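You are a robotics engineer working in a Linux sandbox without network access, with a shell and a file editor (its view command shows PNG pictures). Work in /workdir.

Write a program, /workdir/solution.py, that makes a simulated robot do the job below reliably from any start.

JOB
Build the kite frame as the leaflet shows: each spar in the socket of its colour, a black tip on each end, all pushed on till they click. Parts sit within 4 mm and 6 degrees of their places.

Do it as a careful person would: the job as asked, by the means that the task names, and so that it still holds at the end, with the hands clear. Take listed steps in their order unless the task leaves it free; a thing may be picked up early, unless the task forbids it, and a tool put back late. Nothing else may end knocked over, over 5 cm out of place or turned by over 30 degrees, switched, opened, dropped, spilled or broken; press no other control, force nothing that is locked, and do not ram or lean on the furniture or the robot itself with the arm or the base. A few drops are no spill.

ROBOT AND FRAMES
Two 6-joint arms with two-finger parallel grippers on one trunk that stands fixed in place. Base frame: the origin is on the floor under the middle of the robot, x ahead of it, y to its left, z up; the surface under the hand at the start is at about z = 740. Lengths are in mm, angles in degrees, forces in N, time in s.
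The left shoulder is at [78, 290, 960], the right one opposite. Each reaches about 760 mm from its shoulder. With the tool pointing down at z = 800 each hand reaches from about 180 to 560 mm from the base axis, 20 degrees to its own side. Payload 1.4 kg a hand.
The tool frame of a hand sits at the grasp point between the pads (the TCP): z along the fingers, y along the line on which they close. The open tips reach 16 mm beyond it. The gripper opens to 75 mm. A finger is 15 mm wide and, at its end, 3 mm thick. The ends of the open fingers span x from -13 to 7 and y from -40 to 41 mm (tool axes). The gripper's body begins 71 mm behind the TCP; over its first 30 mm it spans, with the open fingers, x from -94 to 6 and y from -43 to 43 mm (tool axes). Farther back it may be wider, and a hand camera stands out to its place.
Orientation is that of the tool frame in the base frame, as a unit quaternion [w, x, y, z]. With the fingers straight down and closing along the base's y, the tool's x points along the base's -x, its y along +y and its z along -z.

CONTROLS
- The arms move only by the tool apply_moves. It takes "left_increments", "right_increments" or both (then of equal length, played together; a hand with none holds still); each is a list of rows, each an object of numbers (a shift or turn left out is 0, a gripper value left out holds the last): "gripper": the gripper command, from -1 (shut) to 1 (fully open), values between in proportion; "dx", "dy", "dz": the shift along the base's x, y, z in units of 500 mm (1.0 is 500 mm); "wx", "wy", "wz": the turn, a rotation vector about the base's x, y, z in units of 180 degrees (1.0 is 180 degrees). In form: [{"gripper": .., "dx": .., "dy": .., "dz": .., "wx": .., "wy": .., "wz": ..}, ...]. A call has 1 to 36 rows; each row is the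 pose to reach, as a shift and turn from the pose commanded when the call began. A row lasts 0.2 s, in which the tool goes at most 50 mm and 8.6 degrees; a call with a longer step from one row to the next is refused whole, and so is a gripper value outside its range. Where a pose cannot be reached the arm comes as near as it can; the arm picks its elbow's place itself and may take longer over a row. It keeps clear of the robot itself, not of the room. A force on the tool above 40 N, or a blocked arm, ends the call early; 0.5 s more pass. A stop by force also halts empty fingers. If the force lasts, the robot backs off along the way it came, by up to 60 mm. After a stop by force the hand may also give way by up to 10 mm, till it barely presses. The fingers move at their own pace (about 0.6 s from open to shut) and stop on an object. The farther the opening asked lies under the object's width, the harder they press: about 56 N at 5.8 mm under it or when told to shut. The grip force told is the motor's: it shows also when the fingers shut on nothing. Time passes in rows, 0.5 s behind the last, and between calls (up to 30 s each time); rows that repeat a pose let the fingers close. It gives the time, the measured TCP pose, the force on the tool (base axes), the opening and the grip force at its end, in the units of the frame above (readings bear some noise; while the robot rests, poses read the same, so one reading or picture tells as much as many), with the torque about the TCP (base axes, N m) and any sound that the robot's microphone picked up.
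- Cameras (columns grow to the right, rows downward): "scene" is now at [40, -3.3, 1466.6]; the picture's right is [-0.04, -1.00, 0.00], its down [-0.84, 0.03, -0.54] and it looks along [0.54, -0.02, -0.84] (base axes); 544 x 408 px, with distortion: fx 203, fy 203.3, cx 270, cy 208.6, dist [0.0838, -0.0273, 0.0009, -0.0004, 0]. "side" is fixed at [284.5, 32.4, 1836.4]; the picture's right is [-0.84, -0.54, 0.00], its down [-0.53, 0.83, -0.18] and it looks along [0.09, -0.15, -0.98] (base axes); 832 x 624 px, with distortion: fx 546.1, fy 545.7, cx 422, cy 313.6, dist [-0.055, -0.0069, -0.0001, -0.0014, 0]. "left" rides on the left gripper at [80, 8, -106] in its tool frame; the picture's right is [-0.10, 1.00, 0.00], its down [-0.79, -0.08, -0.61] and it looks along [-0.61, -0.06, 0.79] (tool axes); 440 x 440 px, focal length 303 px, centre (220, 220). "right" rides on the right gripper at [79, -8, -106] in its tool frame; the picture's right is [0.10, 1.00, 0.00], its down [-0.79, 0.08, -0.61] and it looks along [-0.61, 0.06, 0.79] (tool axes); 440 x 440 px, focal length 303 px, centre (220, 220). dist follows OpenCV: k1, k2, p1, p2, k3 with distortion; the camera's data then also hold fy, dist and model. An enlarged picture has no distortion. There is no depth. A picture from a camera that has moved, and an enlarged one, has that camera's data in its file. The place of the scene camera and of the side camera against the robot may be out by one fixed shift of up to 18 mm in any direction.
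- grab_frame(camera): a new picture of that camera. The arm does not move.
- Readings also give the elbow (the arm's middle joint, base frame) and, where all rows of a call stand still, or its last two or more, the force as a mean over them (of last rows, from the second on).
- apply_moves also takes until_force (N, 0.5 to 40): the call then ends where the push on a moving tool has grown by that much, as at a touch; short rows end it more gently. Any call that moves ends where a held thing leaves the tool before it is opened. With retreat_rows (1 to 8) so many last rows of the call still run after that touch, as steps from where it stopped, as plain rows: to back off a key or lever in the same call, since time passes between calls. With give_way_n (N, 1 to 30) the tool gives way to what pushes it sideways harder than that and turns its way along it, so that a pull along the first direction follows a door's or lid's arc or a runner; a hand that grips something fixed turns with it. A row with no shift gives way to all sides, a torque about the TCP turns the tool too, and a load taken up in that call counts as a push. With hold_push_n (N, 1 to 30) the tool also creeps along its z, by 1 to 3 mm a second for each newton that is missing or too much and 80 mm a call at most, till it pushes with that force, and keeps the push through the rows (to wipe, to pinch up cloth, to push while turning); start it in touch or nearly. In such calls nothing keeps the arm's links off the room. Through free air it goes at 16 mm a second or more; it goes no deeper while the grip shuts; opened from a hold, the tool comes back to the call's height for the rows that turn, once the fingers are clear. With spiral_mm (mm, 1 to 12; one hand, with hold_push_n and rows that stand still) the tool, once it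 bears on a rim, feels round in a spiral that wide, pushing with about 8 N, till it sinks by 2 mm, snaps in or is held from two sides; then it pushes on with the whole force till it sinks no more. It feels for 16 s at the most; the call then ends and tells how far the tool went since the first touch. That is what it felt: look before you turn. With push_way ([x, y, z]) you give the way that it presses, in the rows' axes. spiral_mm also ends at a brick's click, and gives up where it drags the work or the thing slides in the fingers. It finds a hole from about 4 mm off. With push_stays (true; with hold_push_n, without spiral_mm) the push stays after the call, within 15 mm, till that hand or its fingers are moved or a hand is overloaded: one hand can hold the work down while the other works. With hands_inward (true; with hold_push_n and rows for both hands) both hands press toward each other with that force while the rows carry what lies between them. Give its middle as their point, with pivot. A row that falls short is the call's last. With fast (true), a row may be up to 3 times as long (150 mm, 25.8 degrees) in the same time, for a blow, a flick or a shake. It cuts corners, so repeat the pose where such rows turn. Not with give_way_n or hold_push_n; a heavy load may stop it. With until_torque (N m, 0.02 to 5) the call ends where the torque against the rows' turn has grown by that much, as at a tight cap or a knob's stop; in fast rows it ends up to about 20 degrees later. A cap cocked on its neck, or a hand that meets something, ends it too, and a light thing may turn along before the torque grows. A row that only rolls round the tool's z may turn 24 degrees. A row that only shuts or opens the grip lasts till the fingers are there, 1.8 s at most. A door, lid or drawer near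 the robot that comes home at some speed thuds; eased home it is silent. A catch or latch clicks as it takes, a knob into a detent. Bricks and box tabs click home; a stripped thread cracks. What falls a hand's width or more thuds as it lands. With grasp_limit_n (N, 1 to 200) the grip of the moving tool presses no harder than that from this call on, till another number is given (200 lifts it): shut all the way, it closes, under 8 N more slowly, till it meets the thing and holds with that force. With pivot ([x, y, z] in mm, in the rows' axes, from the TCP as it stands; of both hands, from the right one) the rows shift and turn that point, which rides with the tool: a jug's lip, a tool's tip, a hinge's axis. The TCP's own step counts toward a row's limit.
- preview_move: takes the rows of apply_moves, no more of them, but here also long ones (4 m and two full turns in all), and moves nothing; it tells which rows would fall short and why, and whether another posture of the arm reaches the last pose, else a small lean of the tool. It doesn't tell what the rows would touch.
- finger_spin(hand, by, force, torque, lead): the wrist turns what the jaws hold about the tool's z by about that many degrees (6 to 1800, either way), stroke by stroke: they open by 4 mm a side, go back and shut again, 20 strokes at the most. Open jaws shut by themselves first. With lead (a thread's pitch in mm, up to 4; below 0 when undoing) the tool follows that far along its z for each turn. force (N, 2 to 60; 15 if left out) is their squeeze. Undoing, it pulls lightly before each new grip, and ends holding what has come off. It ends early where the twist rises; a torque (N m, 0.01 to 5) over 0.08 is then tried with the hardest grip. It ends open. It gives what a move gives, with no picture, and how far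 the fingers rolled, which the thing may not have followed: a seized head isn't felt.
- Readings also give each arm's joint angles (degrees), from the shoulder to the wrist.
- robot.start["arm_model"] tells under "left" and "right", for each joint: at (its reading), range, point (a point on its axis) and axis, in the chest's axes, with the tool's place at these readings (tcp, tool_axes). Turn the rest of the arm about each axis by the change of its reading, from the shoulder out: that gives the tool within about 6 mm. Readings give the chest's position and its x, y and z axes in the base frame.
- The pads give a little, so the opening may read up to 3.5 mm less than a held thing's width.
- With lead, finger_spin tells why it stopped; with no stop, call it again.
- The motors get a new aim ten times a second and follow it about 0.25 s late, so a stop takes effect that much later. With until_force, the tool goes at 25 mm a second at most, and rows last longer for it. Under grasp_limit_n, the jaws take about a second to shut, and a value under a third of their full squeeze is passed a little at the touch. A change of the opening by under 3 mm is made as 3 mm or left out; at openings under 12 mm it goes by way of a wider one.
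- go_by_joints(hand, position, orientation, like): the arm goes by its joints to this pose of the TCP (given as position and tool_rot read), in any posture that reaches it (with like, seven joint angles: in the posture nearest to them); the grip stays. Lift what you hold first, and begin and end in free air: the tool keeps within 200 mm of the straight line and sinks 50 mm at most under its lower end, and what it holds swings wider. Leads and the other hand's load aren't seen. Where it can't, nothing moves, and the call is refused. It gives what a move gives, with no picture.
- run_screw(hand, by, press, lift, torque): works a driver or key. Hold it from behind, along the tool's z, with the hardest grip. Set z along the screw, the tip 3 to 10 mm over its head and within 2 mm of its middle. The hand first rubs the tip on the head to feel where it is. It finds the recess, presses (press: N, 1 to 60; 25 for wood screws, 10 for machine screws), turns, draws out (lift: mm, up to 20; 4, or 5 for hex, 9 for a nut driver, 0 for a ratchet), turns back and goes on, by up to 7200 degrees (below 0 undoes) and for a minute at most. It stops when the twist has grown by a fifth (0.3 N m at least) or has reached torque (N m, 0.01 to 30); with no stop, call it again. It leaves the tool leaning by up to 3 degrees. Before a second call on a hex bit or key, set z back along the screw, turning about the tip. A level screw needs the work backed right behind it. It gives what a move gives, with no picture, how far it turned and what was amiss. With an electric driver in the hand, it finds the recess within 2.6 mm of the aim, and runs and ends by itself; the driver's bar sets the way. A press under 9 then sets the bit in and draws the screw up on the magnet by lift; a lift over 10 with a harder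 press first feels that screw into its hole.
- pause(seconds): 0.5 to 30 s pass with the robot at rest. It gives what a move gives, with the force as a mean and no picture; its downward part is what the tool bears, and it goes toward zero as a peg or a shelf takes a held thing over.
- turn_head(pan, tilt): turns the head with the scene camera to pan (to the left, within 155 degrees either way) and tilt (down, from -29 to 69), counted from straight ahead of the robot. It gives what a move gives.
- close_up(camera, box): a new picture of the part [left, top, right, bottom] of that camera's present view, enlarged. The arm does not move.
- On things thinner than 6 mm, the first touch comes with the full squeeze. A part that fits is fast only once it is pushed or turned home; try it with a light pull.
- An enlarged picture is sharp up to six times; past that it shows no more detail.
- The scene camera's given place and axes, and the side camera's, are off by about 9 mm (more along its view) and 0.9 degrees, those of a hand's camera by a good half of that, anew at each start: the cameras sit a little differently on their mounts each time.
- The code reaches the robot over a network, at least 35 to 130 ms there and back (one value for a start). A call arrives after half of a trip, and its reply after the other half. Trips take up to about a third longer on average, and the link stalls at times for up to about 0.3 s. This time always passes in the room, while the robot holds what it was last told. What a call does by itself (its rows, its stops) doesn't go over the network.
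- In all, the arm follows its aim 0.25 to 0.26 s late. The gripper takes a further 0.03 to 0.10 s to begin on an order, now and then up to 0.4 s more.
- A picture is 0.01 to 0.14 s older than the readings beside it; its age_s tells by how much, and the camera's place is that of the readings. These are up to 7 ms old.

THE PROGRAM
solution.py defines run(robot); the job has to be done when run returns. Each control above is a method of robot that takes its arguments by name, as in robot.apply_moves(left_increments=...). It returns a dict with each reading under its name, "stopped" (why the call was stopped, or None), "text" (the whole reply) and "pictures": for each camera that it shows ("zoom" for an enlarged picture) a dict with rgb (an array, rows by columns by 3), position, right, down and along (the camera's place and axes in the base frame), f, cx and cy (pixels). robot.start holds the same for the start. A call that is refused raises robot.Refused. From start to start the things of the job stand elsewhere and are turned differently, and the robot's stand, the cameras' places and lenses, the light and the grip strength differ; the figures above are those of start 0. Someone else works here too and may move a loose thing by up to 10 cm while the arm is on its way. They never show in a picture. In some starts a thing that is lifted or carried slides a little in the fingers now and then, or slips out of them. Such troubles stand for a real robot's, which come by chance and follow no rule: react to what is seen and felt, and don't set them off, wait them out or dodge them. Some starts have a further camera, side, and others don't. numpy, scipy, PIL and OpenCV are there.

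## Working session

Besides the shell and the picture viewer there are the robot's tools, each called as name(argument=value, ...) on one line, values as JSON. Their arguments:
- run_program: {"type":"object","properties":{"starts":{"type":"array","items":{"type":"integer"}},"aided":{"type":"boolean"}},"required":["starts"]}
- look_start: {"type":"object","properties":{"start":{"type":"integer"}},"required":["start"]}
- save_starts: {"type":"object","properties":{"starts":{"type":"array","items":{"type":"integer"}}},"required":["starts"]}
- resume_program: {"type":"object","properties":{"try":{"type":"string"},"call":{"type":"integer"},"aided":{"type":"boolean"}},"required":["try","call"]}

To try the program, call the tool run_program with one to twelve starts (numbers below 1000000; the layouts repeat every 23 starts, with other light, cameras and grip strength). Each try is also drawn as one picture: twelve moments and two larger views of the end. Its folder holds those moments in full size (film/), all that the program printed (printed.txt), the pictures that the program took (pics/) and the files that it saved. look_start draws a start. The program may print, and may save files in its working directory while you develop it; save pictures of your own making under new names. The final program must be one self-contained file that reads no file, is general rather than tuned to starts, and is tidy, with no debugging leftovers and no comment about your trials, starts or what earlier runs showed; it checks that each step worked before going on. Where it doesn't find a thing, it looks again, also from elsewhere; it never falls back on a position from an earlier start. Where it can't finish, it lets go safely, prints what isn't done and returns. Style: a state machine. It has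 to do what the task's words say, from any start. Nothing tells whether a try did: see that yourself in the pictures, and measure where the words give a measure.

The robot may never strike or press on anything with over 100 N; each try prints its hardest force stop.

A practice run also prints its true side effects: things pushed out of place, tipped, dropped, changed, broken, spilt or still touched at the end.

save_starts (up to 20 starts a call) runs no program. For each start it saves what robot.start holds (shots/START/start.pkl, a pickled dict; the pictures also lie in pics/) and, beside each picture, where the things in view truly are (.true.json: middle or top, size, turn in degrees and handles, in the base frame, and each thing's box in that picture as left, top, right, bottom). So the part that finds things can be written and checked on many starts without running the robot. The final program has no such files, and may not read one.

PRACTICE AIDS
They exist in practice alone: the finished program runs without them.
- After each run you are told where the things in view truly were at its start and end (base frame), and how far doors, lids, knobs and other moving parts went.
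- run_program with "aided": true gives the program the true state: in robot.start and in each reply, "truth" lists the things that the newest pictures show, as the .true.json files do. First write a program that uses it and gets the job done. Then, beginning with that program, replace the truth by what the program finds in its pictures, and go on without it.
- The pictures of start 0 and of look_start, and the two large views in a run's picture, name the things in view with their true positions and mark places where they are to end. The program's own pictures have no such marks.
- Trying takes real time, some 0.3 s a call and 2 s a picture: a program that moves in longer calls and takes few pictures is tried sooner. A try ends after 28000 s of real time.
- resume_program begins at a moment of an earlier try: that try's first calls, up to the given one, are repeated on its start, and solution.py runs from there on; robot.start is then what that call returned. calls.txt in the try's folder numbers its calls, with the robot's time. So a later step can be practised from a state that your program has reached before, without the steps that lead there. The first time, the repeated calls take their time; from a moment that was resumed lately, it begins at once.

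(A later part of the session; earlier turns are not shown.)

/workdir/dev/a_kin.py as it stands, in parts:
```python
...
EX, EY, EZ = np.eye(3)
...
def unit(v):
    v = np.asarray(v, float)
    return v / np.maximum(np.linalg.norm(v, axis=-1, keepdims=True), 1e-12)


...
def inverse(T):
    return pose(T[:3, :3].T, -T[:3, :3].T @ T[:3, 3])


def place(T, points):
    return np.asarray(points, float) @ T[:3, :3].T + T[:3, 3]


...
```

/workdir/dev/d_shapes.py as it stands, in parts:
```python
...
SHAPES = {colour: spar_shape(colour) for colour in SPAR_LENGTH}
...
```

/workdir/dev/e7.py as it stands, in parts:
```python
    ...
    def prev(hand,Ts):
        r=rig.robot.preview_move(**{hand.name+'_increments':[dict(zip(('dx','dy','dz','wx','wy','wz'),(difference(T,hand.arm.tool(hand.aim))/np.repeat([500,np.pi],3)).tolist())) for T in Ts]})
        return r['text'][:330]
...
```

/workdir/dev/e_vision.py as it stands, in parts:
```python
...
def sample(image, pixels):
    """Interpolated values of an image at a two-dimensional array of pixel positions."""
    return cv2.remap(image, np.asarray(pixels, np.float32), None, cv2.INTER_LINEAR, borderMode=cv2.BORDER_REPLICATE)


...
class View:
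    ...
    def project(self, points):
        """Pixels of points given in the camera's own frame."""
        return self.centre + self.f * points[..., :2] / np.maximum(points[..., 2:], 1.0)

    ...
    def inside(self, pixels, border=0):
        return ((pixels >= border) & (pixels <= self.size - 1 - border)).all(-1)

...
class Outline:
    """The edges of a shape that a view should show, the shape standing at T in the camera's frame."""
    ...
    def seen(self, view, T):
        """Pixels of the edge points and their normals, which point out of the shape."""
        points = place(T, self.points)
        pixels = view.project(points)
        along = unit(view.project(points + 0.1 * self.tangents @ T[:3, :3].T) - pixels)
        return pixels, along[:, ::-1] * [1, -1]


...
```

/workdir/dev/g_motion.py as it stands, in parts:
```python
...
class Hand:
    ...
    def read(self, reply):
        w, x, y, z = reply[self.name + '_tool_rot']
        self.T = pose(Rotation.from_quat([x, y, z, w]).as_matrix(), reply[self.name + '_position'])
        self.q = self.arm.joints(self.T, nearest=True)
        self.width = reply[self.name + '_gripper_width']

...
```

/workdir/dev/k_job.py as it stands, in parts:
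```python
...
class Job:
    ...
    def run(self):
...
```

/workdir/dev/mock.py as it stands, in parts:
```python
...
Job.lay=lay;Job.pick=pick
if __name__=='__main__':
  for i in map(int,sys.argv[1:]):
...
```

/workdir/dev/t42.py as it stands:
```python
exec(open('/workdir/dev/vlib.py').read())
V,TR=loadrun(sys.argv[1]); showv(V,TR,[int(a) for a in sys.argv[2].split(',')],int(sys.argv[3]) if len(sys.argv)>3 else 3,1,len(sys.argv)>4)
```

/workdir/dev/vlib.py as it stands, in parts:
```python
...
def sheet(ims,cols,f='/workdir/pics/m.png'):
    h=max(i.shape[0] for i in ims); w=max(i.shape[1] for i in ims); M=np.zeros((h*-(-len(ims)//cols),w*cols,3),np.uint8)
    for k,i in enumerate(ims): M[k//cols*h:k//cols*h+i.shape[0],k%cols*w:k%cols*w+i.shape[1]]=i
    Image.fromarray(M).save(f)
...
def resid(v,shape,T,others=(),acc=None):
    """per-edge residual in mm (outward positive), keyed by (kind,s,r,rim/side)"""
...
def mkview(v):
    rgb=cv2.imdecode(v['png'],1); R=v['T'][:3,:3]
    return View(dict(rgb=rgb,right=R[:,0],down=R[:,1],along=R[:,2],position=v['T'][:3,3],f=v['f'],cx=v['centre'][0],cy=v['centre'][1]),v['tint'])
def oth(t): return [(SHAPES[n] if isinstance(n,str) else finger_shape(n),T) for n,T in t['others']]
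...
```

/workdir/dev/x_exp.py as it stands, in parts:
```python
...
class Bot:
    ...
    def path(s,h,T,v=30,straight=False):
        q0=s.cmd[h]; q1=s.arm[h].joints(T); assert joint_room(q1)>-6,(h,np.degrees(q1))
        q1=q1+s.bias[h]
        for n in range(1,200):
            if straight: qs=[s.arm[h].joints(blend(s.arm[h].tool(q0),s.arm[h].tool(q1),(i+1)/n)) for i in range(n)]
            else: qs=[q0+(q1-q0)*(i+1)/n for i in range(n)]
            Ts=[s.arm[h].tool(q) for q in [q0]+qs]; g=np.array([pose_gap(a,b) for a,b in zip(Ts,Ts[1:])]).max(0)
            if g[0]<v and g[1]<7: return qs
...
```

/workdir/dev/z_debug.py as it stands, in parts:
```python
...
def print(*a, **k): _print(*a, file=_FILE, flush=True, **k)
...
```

View /workdir/pics/m1.png

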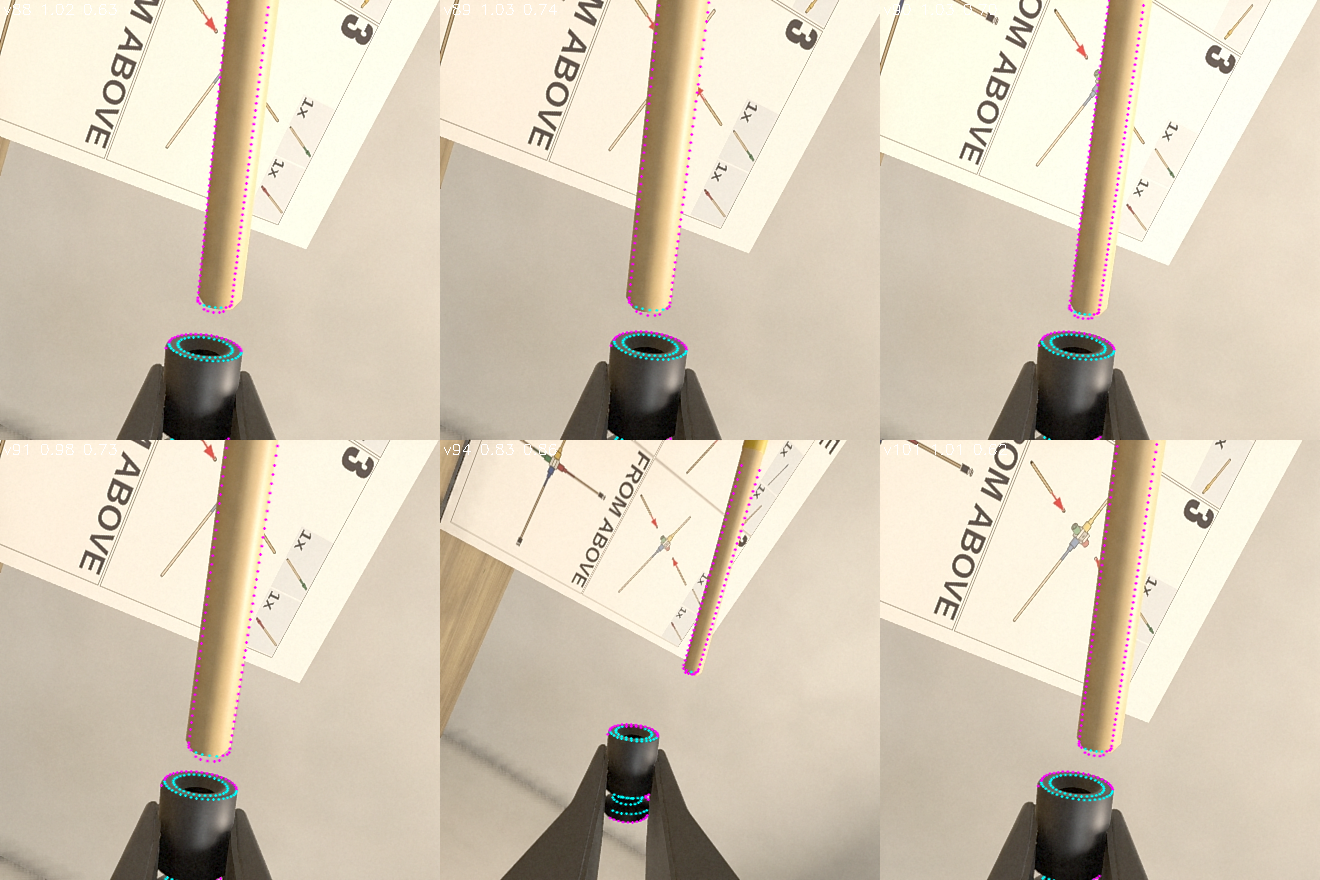

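View /workdir/pics/m.png

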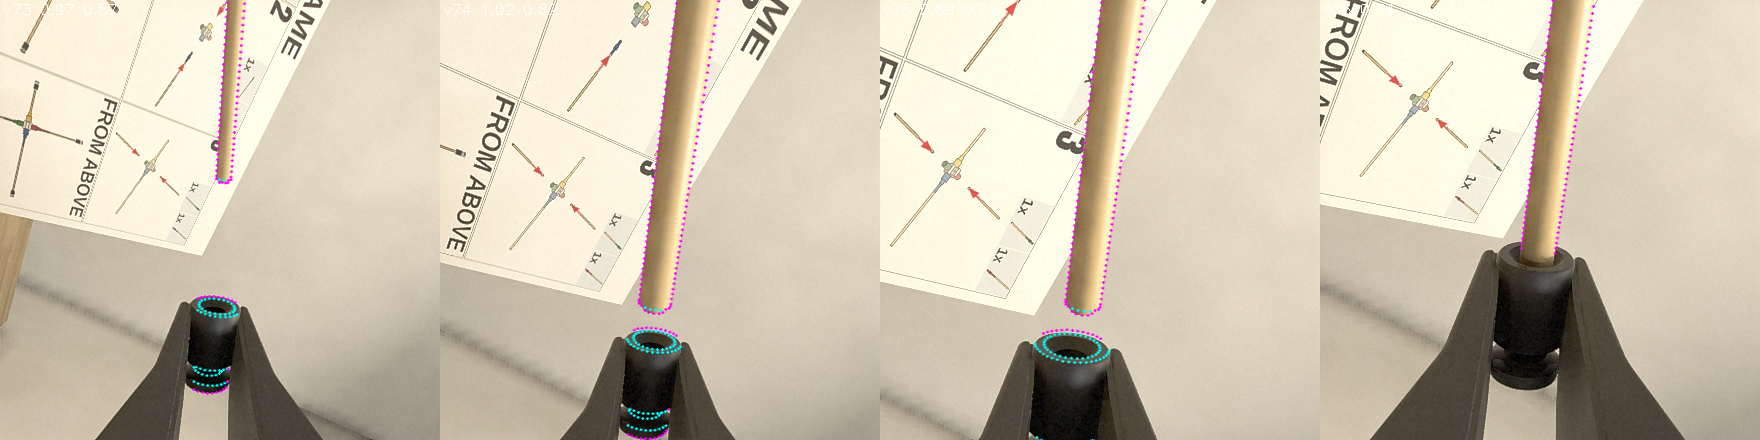

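```bash
cd /workdir/dev; cat > t43.py <<'EOF'
# per step: crossings, close-ins, scatter of the seat, drift under the press, pivot of the frame
import re,glob,sys,numpy as np
np.set_printoptions(precision=1,suppress=True,linewidth=200)
S=[[] for _ in range(8)]
for d in sorted(sum((glob.glob(f'/workdir/runs/{r}*') for r in sys.argv[1:]),[])):
    k=0; new=lambda:dict(run=d[-12:],cross=0,close=0,sc=[],dr=[],piv=None,n=0); c=new(); state=''; prev=None
    for l in open(d+'/log.txt'):
        m=re.match(r'\[\d+ t=\d+\] (\w+)',l)
        v=lambda:np.array(re.search(r'\[([^\]]*)\]',l).group(1).split(),float)
        if m:
            state=m.group(1); first=True
            if state=='release': S[k].append(c); prev=c; c=new(); k+=1
        elif l.startswith('crossed'): c['cross']+=1
        elif 'closed' in l: c['close']+=1
        elif l.startswith('in '): pass
        elif l.startswith('seen'): seen=v()
        elif l.startswith('press'): c['dr'].append(v()-seen); c['n']+=1
        elif re.match(r' +v\d+ (end|cross)',l) and state=='align':
            if not first: c['sc'].append(np.linalg.norm(v()))
            first=False
        elif re.match(r' +v\d+ cross',l) and state=='present' and prev and prev['piv'] is None: prev['piv']=float(l.split()[-1])
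    if k<8 and c['close']: S[k].append(c)
for k,s in enumerate(S):
    sc=np.concatenate([c['sc'] for c in s]); dr=np.array([c['dr'][0] for c in s if c['dr']])
    print(k,len(s),'cross %.2f close %.1f scatter med %.1f p90 %.1f'%(np.mean([c['cross'] for c in s]),np.mean([c['close'] for c in s]),np.median(sc),np.percentile(sc,90)),'drift',dr.mean(0),dr.std(0),'pivot',np.sort([c['piv'] for c in s if c['piv'] is not None])[[0,len(s)//2-1,-3,-2,-1]] if k<7 else '')
    for c in s:
        if c['n']>1: print('      ',c['run'],*c['dr'])
EOF
python3 t43.py 031; python3 t43.py 032
```

```text
0 12 cross 1.67 close 5.7 scatter med 2.2 p90 4.7 drift [-1.   0.1 -0. ] [0.6 0.3 0.5] pivot [0.1 0.3 0.3 0.5 0.6]
1 12 cross 1.00 close 2.6 scatter med 0.8 p90 2.0 drift [-2.1  0.  -0.4] [1.1 0.6 0.5] pivot [0.1 0.2 0.4 0.4 0.4]
2 12 cross 2.00 close 5.1 scatter med 1.5 p90 3.6 drift [-2.7  0.4 -0.6] [2.  0.8 0.5] pivot [0.  0.2 0.3 0.3 0.4]
       031_start119 [-4.7  0.1  0. ] [-8.1  2.  -2.2]
3 12 cross 1.00 close 2.8 scatter med 1.0 p90 1.8 drift [-2.   0.1 -0.5] [1.  0.5 0.4] pivot [0.1 0.2 0.3 0.8 1.2]
4 12 cross 1.67 close 5.3 scatter med 0.5 p90 2.9 drift [-1.   0.3 -0.1] [0.3 0.4 0.9] pivot [0.  0.2 0.4 0.6 1.9]
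5 12 cross 1.00 close 3.6 scatter med 0.9 p90 16.0 drift [-1.2 -0.4 -0.4] [0.4 0.9 0.5] pivot [0.  0.2 0.4 1.1 2.6]
       031_start116 [-1.9  0.6 -0.6] [-1.2  2.4  0.9] [-3.4  2.3  3.2]
6 11 cross 1.09 close 2.6 scatter med 0.6 p90 3.7 drift [-1.1 -0.8 -0.8] [0.3 1.  0.6] pivot [0.  0.1 0.2 0.2 0.2]
       031_start116 [-0.5 -0.1 -0.5] [-1.  -0.7  0.2]
7 11 cross 1.09 close 4.0 scatter med 0.5 p90 4.5 drift [-1.5  0.  -1.3] [0.4 0.4 1.1] pivot 
       031_start114 [-1.1  0.2 -1.2] [-2.2 -0.7 -2.1] [-4.5 -0.4 -0.5]
0 12 cross 1.33 close 5.6 scatter med 1.1 p90 4.3 drift [-1.2  0.3 -0.1] [0.6 0.5 0.3] pivot [0.2 0.4 2.1 2.2 3.5]
1 12 cross 1.00 close 2.2 scatter med 0.8 p90 1.8 drift [-2.6  0.3 -0.4] [1.6 0.3 0.3] pivot [0.1 0.2 0.4 0.6 1.1]
2 12 cross 2.58 close 8.5 scatter med 1.2 p90 3.4 drift [-1.4  0.3 -0.5] [1.3 0.6 0.4] pivot [0.  0.2 0.3 0.4 1.2]
3 12 cross 1.17 close 3.8 scatter med 0.9 p90 2.6 drift [-2.5  0.2 -0.4] [1.7 0.5 0.3] pivot [0.1 0.2 0.6 1.1 1.3]
4 12 cross 1.92 close 8.9 scatter med 2.3 p90 15.1 drift [-2.2  0.1 -0.2] [4.4 1.3 1.1] pivot [0.1 0.2 0.6 0.7 5.2]
       032_start119 [-16.8   2.6   1.7] [-16.5   2.1   0.9] [-18.6   2.1   0.4] [-0.5  0.2  0.2]
       032_start128 [0.1 0.8 0.4] [-1.   0.7 -0.5]
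       032_start129 [-0.5 -0.3 -3. ] [ -3.2  -0.2 -10.6] [ -5.    1.2 -14.7]
       032_start131 [-0.7 -3.2  0.1] [-0.8 -3.6 -0.2] [-0.6 -3.6  0. ]
5 12 cross 1.75 close 8.2 scatter med 2.4 p90 8.8 drift [-1.3 -0.4 -1.5] [0.5 1.2 2.3] pivot [0.2 0.6 1.6 1.9 3.3]
       032_start129 [-1.6  0.  -0.8] [-1.9 -1.  -1.5] [-2.1 -1.3 -2. ]
       032_start131 [-1.5  0.3  0. ] [-1.5 -0.2 -0.3] [-1.5 -0.3 -1.5]
6 11 cross 1.27 close 3.8 scatter med 0.5 p90 2.2 drift [-1.  -0.8 -1.3] [0.3 0.6 0.7] pivot [0.1 0.1 0.3 0.3 0.4]
       032_start128 [-0.6 -0.3 -1.8] [-0.5 -0.4 -2.1] [-0.7  0.3 -1.9] [-0.6 -2.1 -2. ]
       032_start129 [-0.6 -1.5 -1.4] [-1.  -1.2 -2.4] [-1.4  0.2 -1. ]
7 11 cross 1.45 close 3.9 scatter med 0.8 p90 4.2 drift [-1.6  0.5 -1.4] [0.3 0.6 0.9] pivot 
       032_start129 [-1.5  1.9 -1.8] [-2.   0.4 -0.6] [-2.3 -0.2 -1.3]
```

```bash
cd /workdir/dev; export OMP_NUM_THREADS=1 OPENBLAS_NUM_THREADS=1; cat > t44.py <<'EOF'
# collect the 'end' tracks; list jumps
exec(open('/workdir/dev/vlib.py').read())
E=[]
for d in sorted(sum((glob.glob(f'/workdir/runs/{r}*') for r in sys.argv[1:]),[])):
    D=pickle.load(open(d+'/tracks.pkl','rb')); V,TR,M=D['views'],D['tracks'],D['moves']
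    rel=[m['call'] for i,m in enumerate(M) if m['state']=='release' and M[i-1]['state']!='release']
    for t in TR:
        if t['name'] in('end','cross') and t['state'] in('present','align','insert') and len(t['others'])==3:
            v=V[t['view']]; E.append(dict(run=os.path.basename(d),step=sum(c<=v['call'] for c in rel),t=t,v=v,n=t['view'],tip=[u for u in TR if u['view']==t['view'] and u is not t]))
pickle.dump(E,open('/workdir/dev/ends.pkl','wb')); print(len(E))
for k in range(4,8):
    J=[(e['run'][-3:],e['n']) for e in E if e['step']==k and e['t']['spread']==8 and np.linalg.norm(e['t']['T'][:3,3]-e['t']['expected'][:3,3])>7]
    print(k,collections.Counter(j[0] for j in J)); print('  ',[j for j in J if j[0]!='131'][:24])
EOF
python3 t44.py 029 031 032
```

```text
1875
4 Counter({'131': 14, '119': 2})
   [('119', 104), ('119', 104)]
5 Counter({'131': 22, '119': 8, '132': 3, '115': 1, '125': 1, '130': 1, '133': 1})
   [('115', 92), ('119', 121), ('119', 128), ('119', 129), ('119', 130), ('119', 131), ('119', 132), ('119', 133), ('119', 134), ('125', 95), ('130', 79), ('132', 99), ('132', 104), ('132', 110), ('133', 110)]
6 Counter({'115': 1, '120': 1, '116': 1, '128': 1})
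   [('115', 105), ('120', 101), ('116', 120), ('128', 138)]
7 Counter({'120': 2, '132': 2, '128': 1})
   [('120', 113), ('120', 114), ('128', 152), ('132', 140), ('132', 141)]
```

```bash
cd /workdir/dev; export OMP_NUM_THREADS=1 OPENBLAS_NUM_THREADS=1; cat > t45.py <<'EOF'
exec(open('/workdir/dev/vlib.py').read())
E=pickle.load(open('/workdir/dev/ends.pkl','rb'))
def pickE(run,n): return next(e for e in E if e['run'].startswith(run[:3]) and e['run'].endswith(run[3:]) and e['n']==n)
def crop(e,T=None,w=220,h=330,gam=1,dots=True):
    v=mkview(e['v']); t=e['t']; T=t['T'] if T is None else T; C=inverse(v.T); im=((v.rgb/255)**gam*255).astype(np.uint8)
    o=Outline(v,SHAPES[t['name']],C@T,[(a,C@b) for a,b in oth(t)]); px,_=o.seen(v,C@T)
    for p in px[::3] if dots else (): cv2.circle(im,tuple(int(round(x)) for x in p*4),3,(255,0,255),-1,cv2.LINE_AA,2)
    c=v.project(place(C@T,[-10,0,0])); x0=int(np.clip(c[0]-w//2,0,440-w)); y0=int(np.clip(c[1]-h*.6,0,440-h)); im=im[y0:y0+h,x0:x0+w].copy()
    cv2.putText(im,f"{e['run'][1:3]}/{e['run'][-3:]} v{e['n']} s{e['step']}",(3,14),0,.45,(0,0,255),1); return im
if __name__=='__main__':
    sheet([crop(pickE(*a)) for a in [('032131',88),('032119',104),('032132',99),('032132',104),('032125',95),('032130',79),('032133',110),('031115',105),('031120',101),('032128',138),('031120',113),('032132',140)]],6)
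EOF
python3 t45.py
```

```text
(no output)
```

View /workdir/pics/m.png

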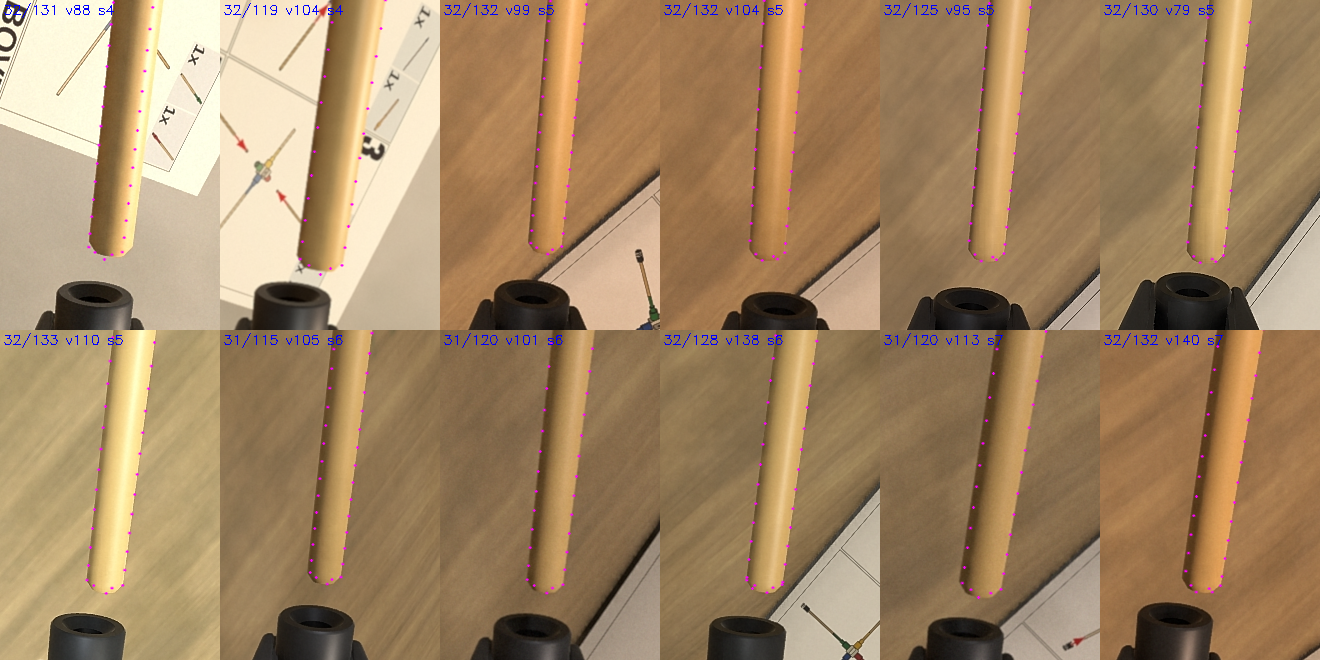

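```bash
cd /workdir/dev; export OMP_NUM_THREADS=1 OPENBLAS_NUM_THREADS=1; cat > t46.py <<'EOF'
__name__='x'
exec(open('/workdir/dev/t45.py').read())
def strip(v,T):
    Tc=inverse(v.T)@T; s=np.arange(-4,-70,-.25); ax=place(Tc,s[:,None]*EX); side=unit(np.cross(Tc[:3,0],Tc[:3,3])); u=np.arange(-7,7.01,.1)
    px=v.project(ax[:,None]+u[:,None]*side); ok=v.inside(px,2).all(1); return sample(v.rgb,px[ok]),u
ims=[]
for a in [('032131',88),('032119',104),('032132',99),('032132',104),('032125',95),('032130',79),('032133',110),('031115',105),('031120',101),('032128',138),('031120',113),('032132',140)]:
    e=pickE(*a); v=mkview(e['v']); S,u=strip(v,e['t']['T']); im=np.full((330,282,3),255,np.uint8); im[:60]=cv2.resize(S,(282,60),interpolation=cv2.INTER_AREA)
    P=S.mean(0)
    for c in range(3): cv2.polylines(im,[np.column_stack([np.arange(len(u))*2,325-P[:,c]]).astype(np.int32)],False,tuple(255*(np.arange(3)==c)*.8),1,cv2.LINE_AA)
    B=cv2.blur(S,(1,9)); L=np.log(B+30)
    def D(k): return np.roll(L,-k,1)-np.roll(L,k,1)
    R=np.linalg.norm(D(1)-D(4)/4,axis=2); R=np.median(R,0); R[:5]=R[-5:]=0
    cv2.polylines(im,[np.column_stack([np.arange(len(u))*2,325-R*1500]).astype(np.int32)],False,(0,0,0),1,cv2.LINE_AA)
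    for x in (80,200): im[55:70,x]=(255,0,255)
    cv2.putText(im,'f%.0f %.1fpx/mm'%(v.f,v.f/(inverse(v.T)@e['t']['T'])[2,3]),(3,80),0,.4,(0,0,0),1); ims.append(im)
sheet(ims,6)
EOF
python3 t46.py
```

```text
(no output)
```

View /workdir/pics/m.png

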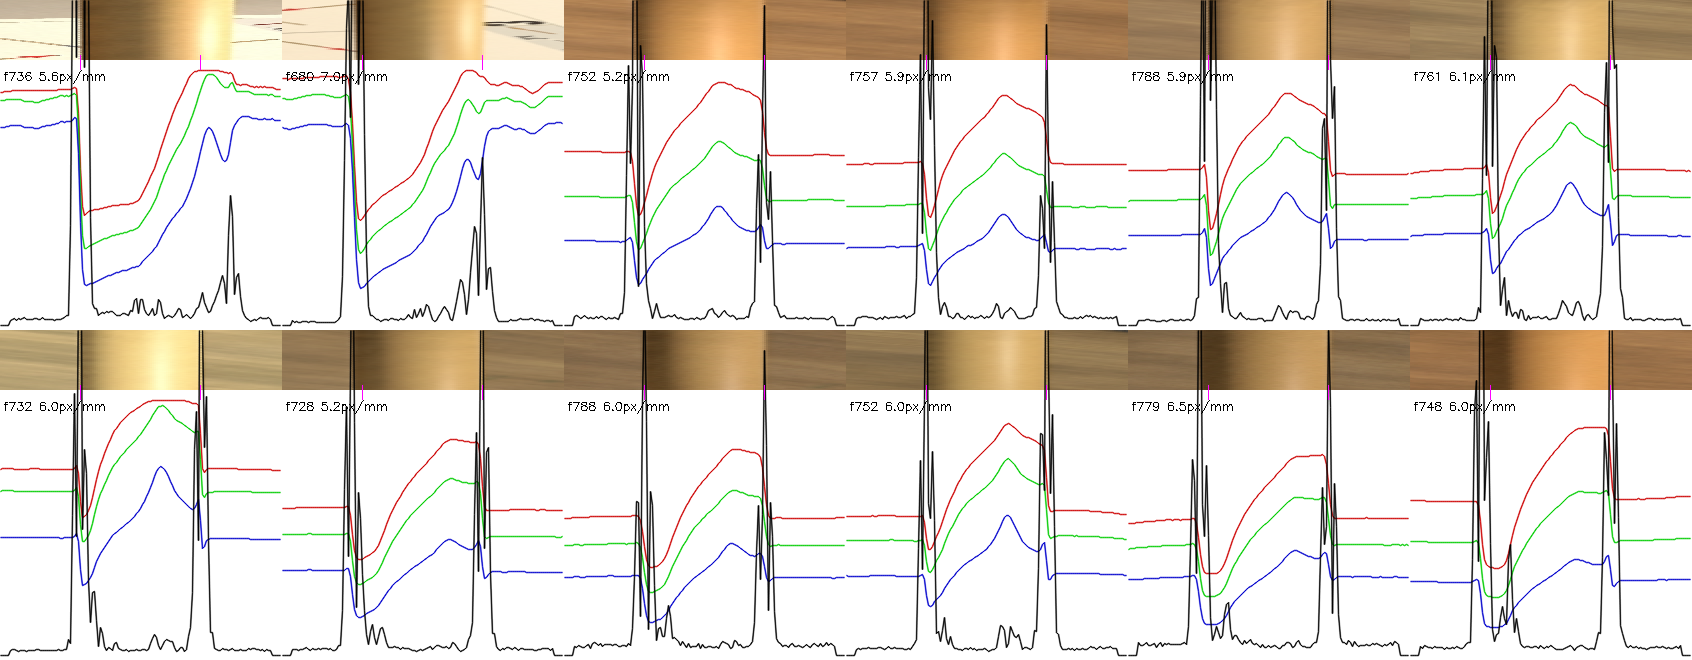

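```bash
cd /workdir/dev; cat > t47.py <<'EOF'
import re,glob,sys,numpy as np
np.set_printoptions(precision=1,suppress=True,linewidth=200)
S=[[] for _ in range(8)]
for d in sorted(sum((glob.glob(f'/workdir/runs/{r}*') for r in sys.argv[1:]),[])):
    k=0; c=[]
    for l in open(d+'/log.txt'):
        v=lambda:np.array(re.search(r'\[([^\]]*)\]',l).group(1).split(),float)
        if re.match(r'\[\d+ t=\d+\] release',l): S[k].append((d[-3:],c,seen)); c=[]; k+=1
        elif l.startswith('in '): c.append(v())
        elif l.startswith('seen'): seen=v()
for k,s in enumerate(S):
    a=np.array([x[2] for x in s]); print(k,'seen',a.mean(0),a.std(0),'n',[len(x[1]) for x in s])
    if k in (0,2):
        for r,c,seen in s:
            if len(c)>1: print('    ',r,*c,'|',seen)
EOF
python3 t47.py 031; python3 t47.py 032
```

```text
0 seen [-14.3   0.4  -0.3] [0.7 0.8 0.2] n [1, 1, 2, 2, 1, 1, 2, 1, 4, 1, 2, 2]
     115 [-2.1  6.3  3.6] [-15.8  -0.2   0.5] | [-14.8   0.6  -0.2]
     116 [-3.4 -1.  -0.4] [-14.4  -3.3   0.1] | [-14.4   0.   -0.2]
     119 [-15.1   6.2   0.6] [-14.2  -3.7   0. ] | [-14.2  -0.6  -0.5]
     121 [-1.7  5.4  1.7] [-3.  -1.4  1.9] [-20.    8.   -0.7] [-15.1  -5.4   2.5] | [-15.3   0.5  -0.3]
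     123 [-3.6  7.   2.8] [-15.7   0.5  -0.9] | [-14.2   1.8  -0.2]
     124 [-5.7 -2.4  1.1] [-16.1  -2.4   1.1] | [-14.5   0.3  -0.2]
1 seen [-13.7  -0.4  -0.3] [0.7 0.6 0.3] n [1, 1, 1, 1, 1, 1, 1, 1, 1, 1, 1, 1]
2 seen [-12.6  -0.3   0.1] [2.3 1.5 0.7] n [2, 2, 2, 4, 1, 1, 2, 1, 4, 1, 2, 2]
     113 [-3.5 -1.6 -0.6] [-8.8 -3.9  0.3] | [-8.7 -3.3  1.6]
     114 [-3.1 -0.3 -0.6] [-15.   -2.4   1.3] | [-14.3   2.3  -0.8]
     115 [-15.4   1.9  -9. ] [-13.9  -3.4   1.4] | [-12.9   0.1   0.1]
     116 [-3.  -2.3  0.2] [-4.2 -3.   1.6] [-16.6   6.1  -9.8] [-15.3  -1.5   1.4] | [-14.5  -1.1   0.3]
     119 [-16.3   2.7  -7. ] [-9.4 -2.7  2.9] | [-8.7 -3.   1.2]
     121 [-15.9   2.   -8.5] [-2.2 -2.6  0.2] [-28.    2.6  -9. ] [-14.1  -4.    3.4] | [-14.4   0.5  -0.1]
     123 [-2.8  5.   2.1] [-13.   -2.6   0.9] | [-11.7   0.1  -0.2]
     124 [-16.2   3.5  -7.4] [-14.1  -2.7   1.5] | [-13.    0.4  -0.5]
3 seen [-13.9  -0.5  -0.3] [1.2 0.3 0.2] n [1, 1, 1, 1, 1, 1, 1, 1, 1, 1, 1, 1]
4 seen [-12.7  -2.    0.7] [0.7 1.4 0.5] n [1, 2, 2, 2, 2, 1, 2, 2, 1, 2, 1, 2]
5 seen [-11.5   0.2   0.2] [1.  0.7 0.7] n [1, 1, 1, 1, 1, 1, 1, 1, 1, 1, 1]
6 seen [-11.9  -0.5   0.5] [0.7 0.8 0.6] n [1, 1, 2, 1, 1, 1, 1, 1, 1, 1, 1]
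7 seen [-11.1  -0.5  -0.3] [1.2 0.9 0.4] n [1, 1, 1, 1, 1, 1, 1, 1, 2, 1]
0 seen [-14.1   0.1  -0.2] [0.8 0.4 0.2] n [1, 2, 2, 1, 1, 1, 1, 2, 1, 1, 2, 1]
     116 [-2.3  5.1  1.7] [-15.3  -3.9   0.2] | [-14.4   0.5  -0.1]
     119 [-3.9 -1.1  0.8] [-15.1  -3.8  -0. ] | [-14.1   0.6  -0.2]
     129 [-1.8  6.4  0.3] [-14.9  -2.4   0.7] | [-14.7   0.1   0.1]
     132 [-4.   5.7  1.1] [-15.1  -1.2  -1.1] | [-13.5   0.3  -0.5]
1 seen [-12.9  -0.3  -0.2] [1.6 0.5 0.2] n [1, 1, 1, 1, 1, 1, 1, 1, 1, 1, 1, 1]
2 seen [-14.   -0.4   0.2] [1.3 1.1 0.6] n [2, 4, 4, 4, 2, 4, 2, 2, 1, 2, 2, 2]
     114 [-4.6 -0.7  0.7] [-15.5  -1.8   0.7] | [-14.3  -0.    0.2]
     116 [-16.4   3.9  -7.1] [-5.1 -3.   2.2] [-19.5   9.8   0. ] [-15.2  -2.9   2.5] | [-14.3  -0.6   0.4]
     119 [-16.7   8.2   3.5] [-4.4 -1.9  3.2] [-21.4  10.4   2.8] [-15.9  -4.7   2.8] | [-15.3  -2.2   1.1]
     125 [-3.8 -0.5  1.4] [-5.8 -2.4  2.2] [-24.4   4.  -10.5] [-16.   -3.3   2.7] | [-14.6   0.4  -0.7]
     126 [-4.6 -0.  -0.6] [-15.8  -0.6   0.6] | [-14.6   0.4  -0.3]
     127 [-2.1 -0.6  0.6] [-3.7 -1.6 -0.5] [-20.6   6.   -8.3] [-14.5  -3.8   2.1] | [-14.7  -2.3   1. ]
     128 [-7.1  0.5  1. ] [-17.2  -0.8   1.7] | [-14.6   0.2  -0.1]
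     129 [-3.7  0.5  0.6] [-11.   -2.5   1.9] | [-10.3  -2.2   0.8]
     131 [-17.5   8.6   4.3] [-16.5  -2.7   1.2] | [-14.3   0.2  -0.6]
     132 [-5.3  0.9  1.4] [-13.9  -1.5   0.6] | [-12.5   0.5  -0. ]
     133 [-5.3  1.1  0.7] [-17.2  -3.1   0.3] | [-14.4   0.3  -0.2]
3 seen [-13.   -0.2  -0.4] [1.9 0.9 0.2] n [1, 1, 2, 1, 1, 1, 2, 1, 1, 1, 1, 1]
4 seen [-12.8  -1.    0.1] [0.5 1.5 0.5] n [1, 2, 3, 1, 2, 1, 2, 1, 1, 6, 1, 2]
5 seen [-13.1  -0.3   0.1] [0.9 0.5 0.7] n [1, 2, 1, 2, 1, 1, 2, 1, 1, 4, 1]
6 seen [-13.    0.1   0.2] [1.2 1.3 0.6] n [2, 1, 1, 1, 1, 1, 3, 1, 1, 1, 1]
7 seen [-11.7  -0.4  -0.3] [0.7 1.3 0.6] n [1, 1, 1, 1, 1, 3, 2, 3, 1, 1, 1]
```

```bash
cd /workdir/dev; export OMP_NUM_THREADS=1 OPENBLAS_NUM_THREADS=1; awk '/^\[/{n=substr($1,2)+0} /release/{k++} k==2' ../runs/032_start132/log.txt | sed -n '/present/,$p' | cut -c1-90;  awk '/^\[/{n=substr($1,2)+0} /release/{k++} k==2' ../runs/032_start125/log.txt | sed -n '/present/,$p' | grep -v 'green' | cut -c1-90
```

```text
[227 t=419] present   
      v51 green 0.89 d [-0.5 -0.1 -2.2] a 0.4
      v52 cross 0.85 d [-0.3  0.1 -2.3] a 1.1
      v53 green 0.94 d [ 0.1  0.9 -0.3] a 0.5
      v53 cross 0.90 d [-2.6  7.2 25.5] a 4.2
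      closed [12.8  0.8 -3.2]
[235 t=437] align   
      v54 green 0.95 d [-0.2 -0.4  0.1] a 0.1
      v54 cross 0.90 d [ 1.  -0.3 -2.9] a 2.5
      closed [7.4 1.3 4.9]
      v55 green 0.92 d [0.2 0.1 0.1] a 0.1
      v55 cross 0.87 d [-1.2 -0.2  0.3] a 1.3
      closed [7.6 0.5 2.6]
      v56 green 0.92 d [-0.1  0.  -0.2] a 0.1
      v56 cross 0.87 d [0.3 0.  0.1] a 1.1
      closed [ 6.6 -0.3 -0.8]
      v57 green 0.92 d [-0.  -0.1  0. ] a 0.2
      v57 cross 0.91 d [-1.9 -0.4  1.1] a 1.8
      closed [7.8 0.3 1.1]
      v58 green 0.92 d [0.3 0.2 0.1] a 0.1
      v58 cross 0.91 d [ 0.9 -0.1 -0.5] a 2.1
[244 t=448] insert   
crossed [-2.9  0.2  1.3]
in [-5.3  0.9  1.4]
[247 t=458] align   
      v59 green 0.95 d [ 0.1 -0.1 -0.2] a 0.1
      v59 cross 0.84 d [-0.5 -2.   1.2] a 0.2
      closed [ 6.   0.2 -0.4]
      v60 green 0.92 d [-0.2 -0.   0.4] a 0.2
      v60 cross 0.92 d [ 2.6  3.  -1.3] a 1.2
      closed [7.3 0.1 0.2]
      v61 green 0.93 d [-0.1 -0.1 -0.4] a 0.1
      v61 cross 0.92 d [-1.9 -0.6  0.9] a 1.1
      closed [ 7.3 -0.9  0. ]
      v62 green 0.92 d [0.  0.1 0. ] a 0.1
      v62 cross 0.89 d [ 1.5  0.2 -1. ] a 0.9
      closed [ 6.6  0.2 -1.2]
      v63 green 0.92 d [0.1 0.1 0.3] a 0.1
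      v63 cross 0.89 d [-2.2 -0.4  1.1] a 0.6
      closed [5.7 1.3 2.6]
      v64 green 0.92 d [ 0.1 -0.1 -0.4] a 0.0
      v64 cross 0.90 d [ 2.6  1.2 -1.4] a 0.7
      closed [ 6.7 -1.9 -1.1]
      v65 green 0.92 d [ 0.2 -0.1  0. ] a 0.1
      v65 cross 0.91 d [-1.9 -1.   1.4] a 0.8
      closed [ 8.   1.1 -1.7]
      v66 green 0.93 d [-0.4  0.3  0.2] a 0.1
      v66 cross 0.88 d [ 1.4  0.4 -1. ] a 1.0
[262 t=478] insert   
crossed [-3.8 -2.3  0.8]
in [-13.9  -1.5   0.6]
      v67 cross 0.82 d [-2.5  1.3  1.1] a 1.6
seen [-12.5   0.5  -0. ]
[265 t=484] press   
   >> 266 None ['heard: snap']
press 19 [-15.    0.1  -0.6] snap
[212 t=415] present   
      v48 cross 0.85 d [-0.2  0.3 -0.2] a 0.2
      v49 cross 0.94 d [ 4.4  6.6 14.6] a 1.9
      closed [12.2 -0.7 -5.6]
[219 t=429] align   
      v50 cross 0.88 d [ 2.4  2.1 -4.7] a 0.9
      closed [ 5.8 -0.1 -0.3]
      v51 cross 0.91 d [-0.9 -0.   0.6] a 0.6
      closed [7.7 0.7 1. ]
      v52 cross 0.91 d [-0.5  0.1  0.1] a 0.8
[224 t=435] insert   
crossed [-1.7  0.1  0.8]
in [-3.8 -0.5  1.4]
[227 t=445] align   
      v53 cross 0.91 d [-2.2 -2.4  1.5] a 1.7
      closed [ 7.9 -0.4 -0.8]
      v54 cross 0.94 d [ 2.7  2.4 -1.7] a 1.9
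      closed [ 5.8 -0.6  0.8]
      v55 cross 0.93 d [0.1 0.1 0. ] a 1.4
[232 t=451] insert   
crossed [-4.2 -2.7  1.2]
in [-5.8 -2.4  2.2]
[235 t=461] align   
      v56 cross 0.94 d [-1.1 -2.1  0.5] a 1.1
      closed [ 7.2 -0.1  0.1]
      v57 cross 0.97 d [ 0.6  2.5 -0.6] a 0.4
      closed [ 6.3  1.7 -0.1]
      v58 cross 0.90 d [-0.2 -0.1  0.1] a 0.8
      closed [ 7.4 -0.7  0.9]
      v59 cross 0.89 d [0.6 0.  0. ] a 1.0
[242 t=470] insert   
crossed [-8.6  3.3 -8.6]
in [-24.4   4.  -10.5]
[245 t=480] align   
      v60 cross 0.92 d [-1.9 -2.8  0.8] a 1.4
      closed [ 7.4  0.4 -1.7]
      v61 cross 0.93 d [ 1.7  2.7 -0.7] a 0.9
      closed [ 6.8 -1.2  0.8]
      v62 cross 0.92 d [ 0.7  0.1 -0.4] a 1.0
[250 t=486] insert   
crossed [-9.6 -3.4  2.2]
in [-16.   -3.3   2.7]
      v63 cross 0.80 d [-4.1  1.4  3.6] a 2.4
seen [-14.6   0.4  -0.7]
[253 t=492] press   
   >> 254 None ['heard: snap']
press 19 [-15.6   0.5  -1.3] snap
```

```bash
cd /workdir/dev; export OMP_NUM_THREADS=1 OPENBLAS_NUM_THREADS=1; python3 t42.py 032_start125 52,53,54,58,62,63
```

```text
(no output)
```

View /workdir/pics/m.png

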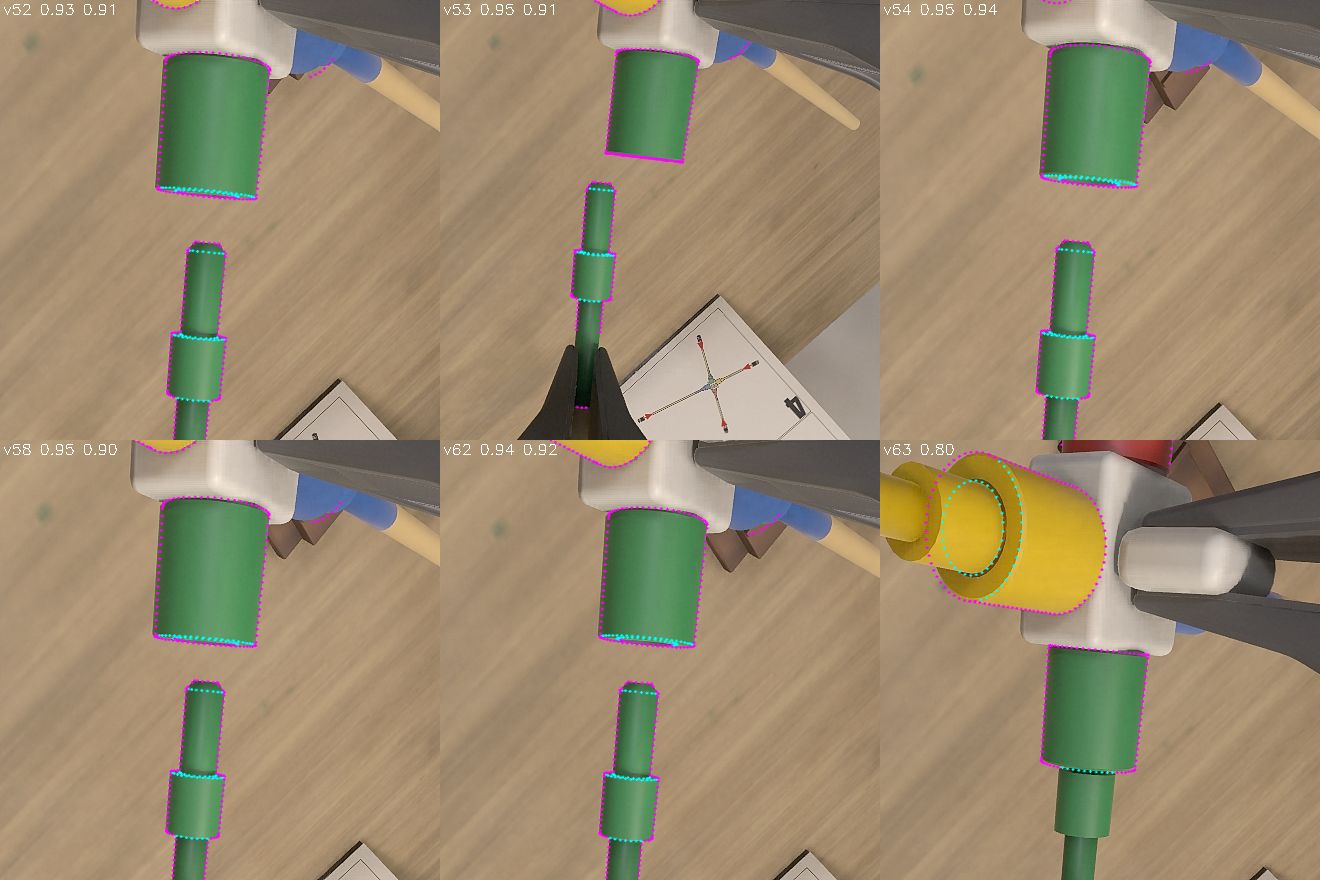

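```bash
cd /workdir/dev; export OMP_NUM_THREADS=1 OPENBLAS_NUM_THREADS=1; cat > t48.py <<'EOF'
__name__='x'
exec(open('/workdir/dev/t45.py').read())
for step in range(4):
  for what in ('seen','near'):
    acc={}; n=0
    for e in E:
        t=e['t']
        if e['step']==step and e['run'][:3]=='032' and t['support']>.7 and (t['state']=='insert' if what=='seen' else t['state']=='align' and t['spread']==8) and n<14:
            resid(mkview(e['v']),SHAPES['cross'],t['T'],oth(t),acc); n+=1
    a={}
    for k,v in acc.items():
        if k[4]: a.setdefault((k[0],k[1])+((float(k[2]),float(k[3])) if k[1]=='rim' else ()),[]).extend(v)
    print(step,what,n,' | '.join(f"{' '.join(map(str,k))} n{len(v)//n} {np.median(v):.2f}" for k,v in sorted(a.items()) if len(v)>3*n))
EOF
python3 t48.py
```

```text
Traceback (most recent call last):
  File "/workdir/dev/t48.py", line 9, in <module>
    resid(mkview(e['v']),SHAPES['cross'],t['T'],oth(t),acc); n+=1
    ~~~~~^^^^^^^^^^^^^^^^^^^^^^^^^^^^^^^^^^^^^^^^^^^^^^^^^^
  File "<string>", line 25, in resid
  File "<string>", line 106, in find_edges
  File "<string>", line 55, in kind
TypeError: 'int' object is not callable
```

```bash
cd /workdir/dev; export OMP_NUM_THREADS=1 OPENBLAS_NUM_THREADS=1; sed -i "s/for step in range(4)/for st in range(4)/; s/==step and/==st and/; s/print(step,/print(st,/" t48.py; python3 t48.py
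```

```text
0 seen 12 red rim 13.0 8.5 n14 -0.00 | red rim 32.0 8.5 n35 0.00 | red side n34 -0.00 | yellow rim 13.0 8.5 n10 -0.02 | yellow rim 32.0 8.5 n17 -0.07 | yellow side n37 0.02
0 near 14 yellow rim 13.0 8.5 n25 -0.00 | yellow rim 32.0 5.4 n21 0.03 | yellow rim 32.0 8.5 n34 -0.01 | yellow side n38 0.00
1 seen 11 blue rim 13.0 8.5 n6 -0.05 | blue rim 32.0 8.5 n18 -0.03 | blue side n35 0.01 | green rim 13.0 8.5 n6 -0.19 | green rim 32.0 8.5 n26 0.00 | green side n34 -0.01
1 near 14 blue rim 13.0 8.5 n24 -0.03 | blue rim 32.0 5.4 n16 0.03 | blue rim 32.0 8.5 n34 -0.04 | blue side n37 0.03 | green rim 13.0 8.5 n4 -0.11 | green side n3 0.00
2 seen 14 green rim 13.0 8.5 n8 -0.01 | green rim 32.0 8.5 n16 -0.06 | green side n33 0.00 | yellow rim 13.0 8.5 n23 -0.02 | yellow rim 32.0 8.5 n14 -0.03 | yellow side n28 0.08
2 near 14 blue rim 32.0 8.5 n3 -0.03 | green rim 13.0 8.5 n25 0.01 | green rim 32.0 5.4 n17 0.04 | green rim 32.0 8.5 n35 -0.01 | green side n37 -0.00 | yellow rim 13.0 8.5 n3 -0.01
3 seen 3 blue rim 13.0 8.5 n12 -0.04 | blue rim 32.0 8.5 n13 0.00 | blue side n30 0.02 | green side n7 0.01 | red rim 32.0 8.5 n17 -0.07 | red side n36 0.01 | yellow rim 32.0 8.5 n11 -0.01
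3 near 14 blue rim 13.0 8.5 n3 -0.05 | red rim 13.0 8.5 n17 -0.03 | red rim 32.0 5.4 n9 0.16 | red rim 32.0 8.5 n29 -0.03 | red side n37 0.03 | yellow rim 32.0 8.5 n4 -0.01
```

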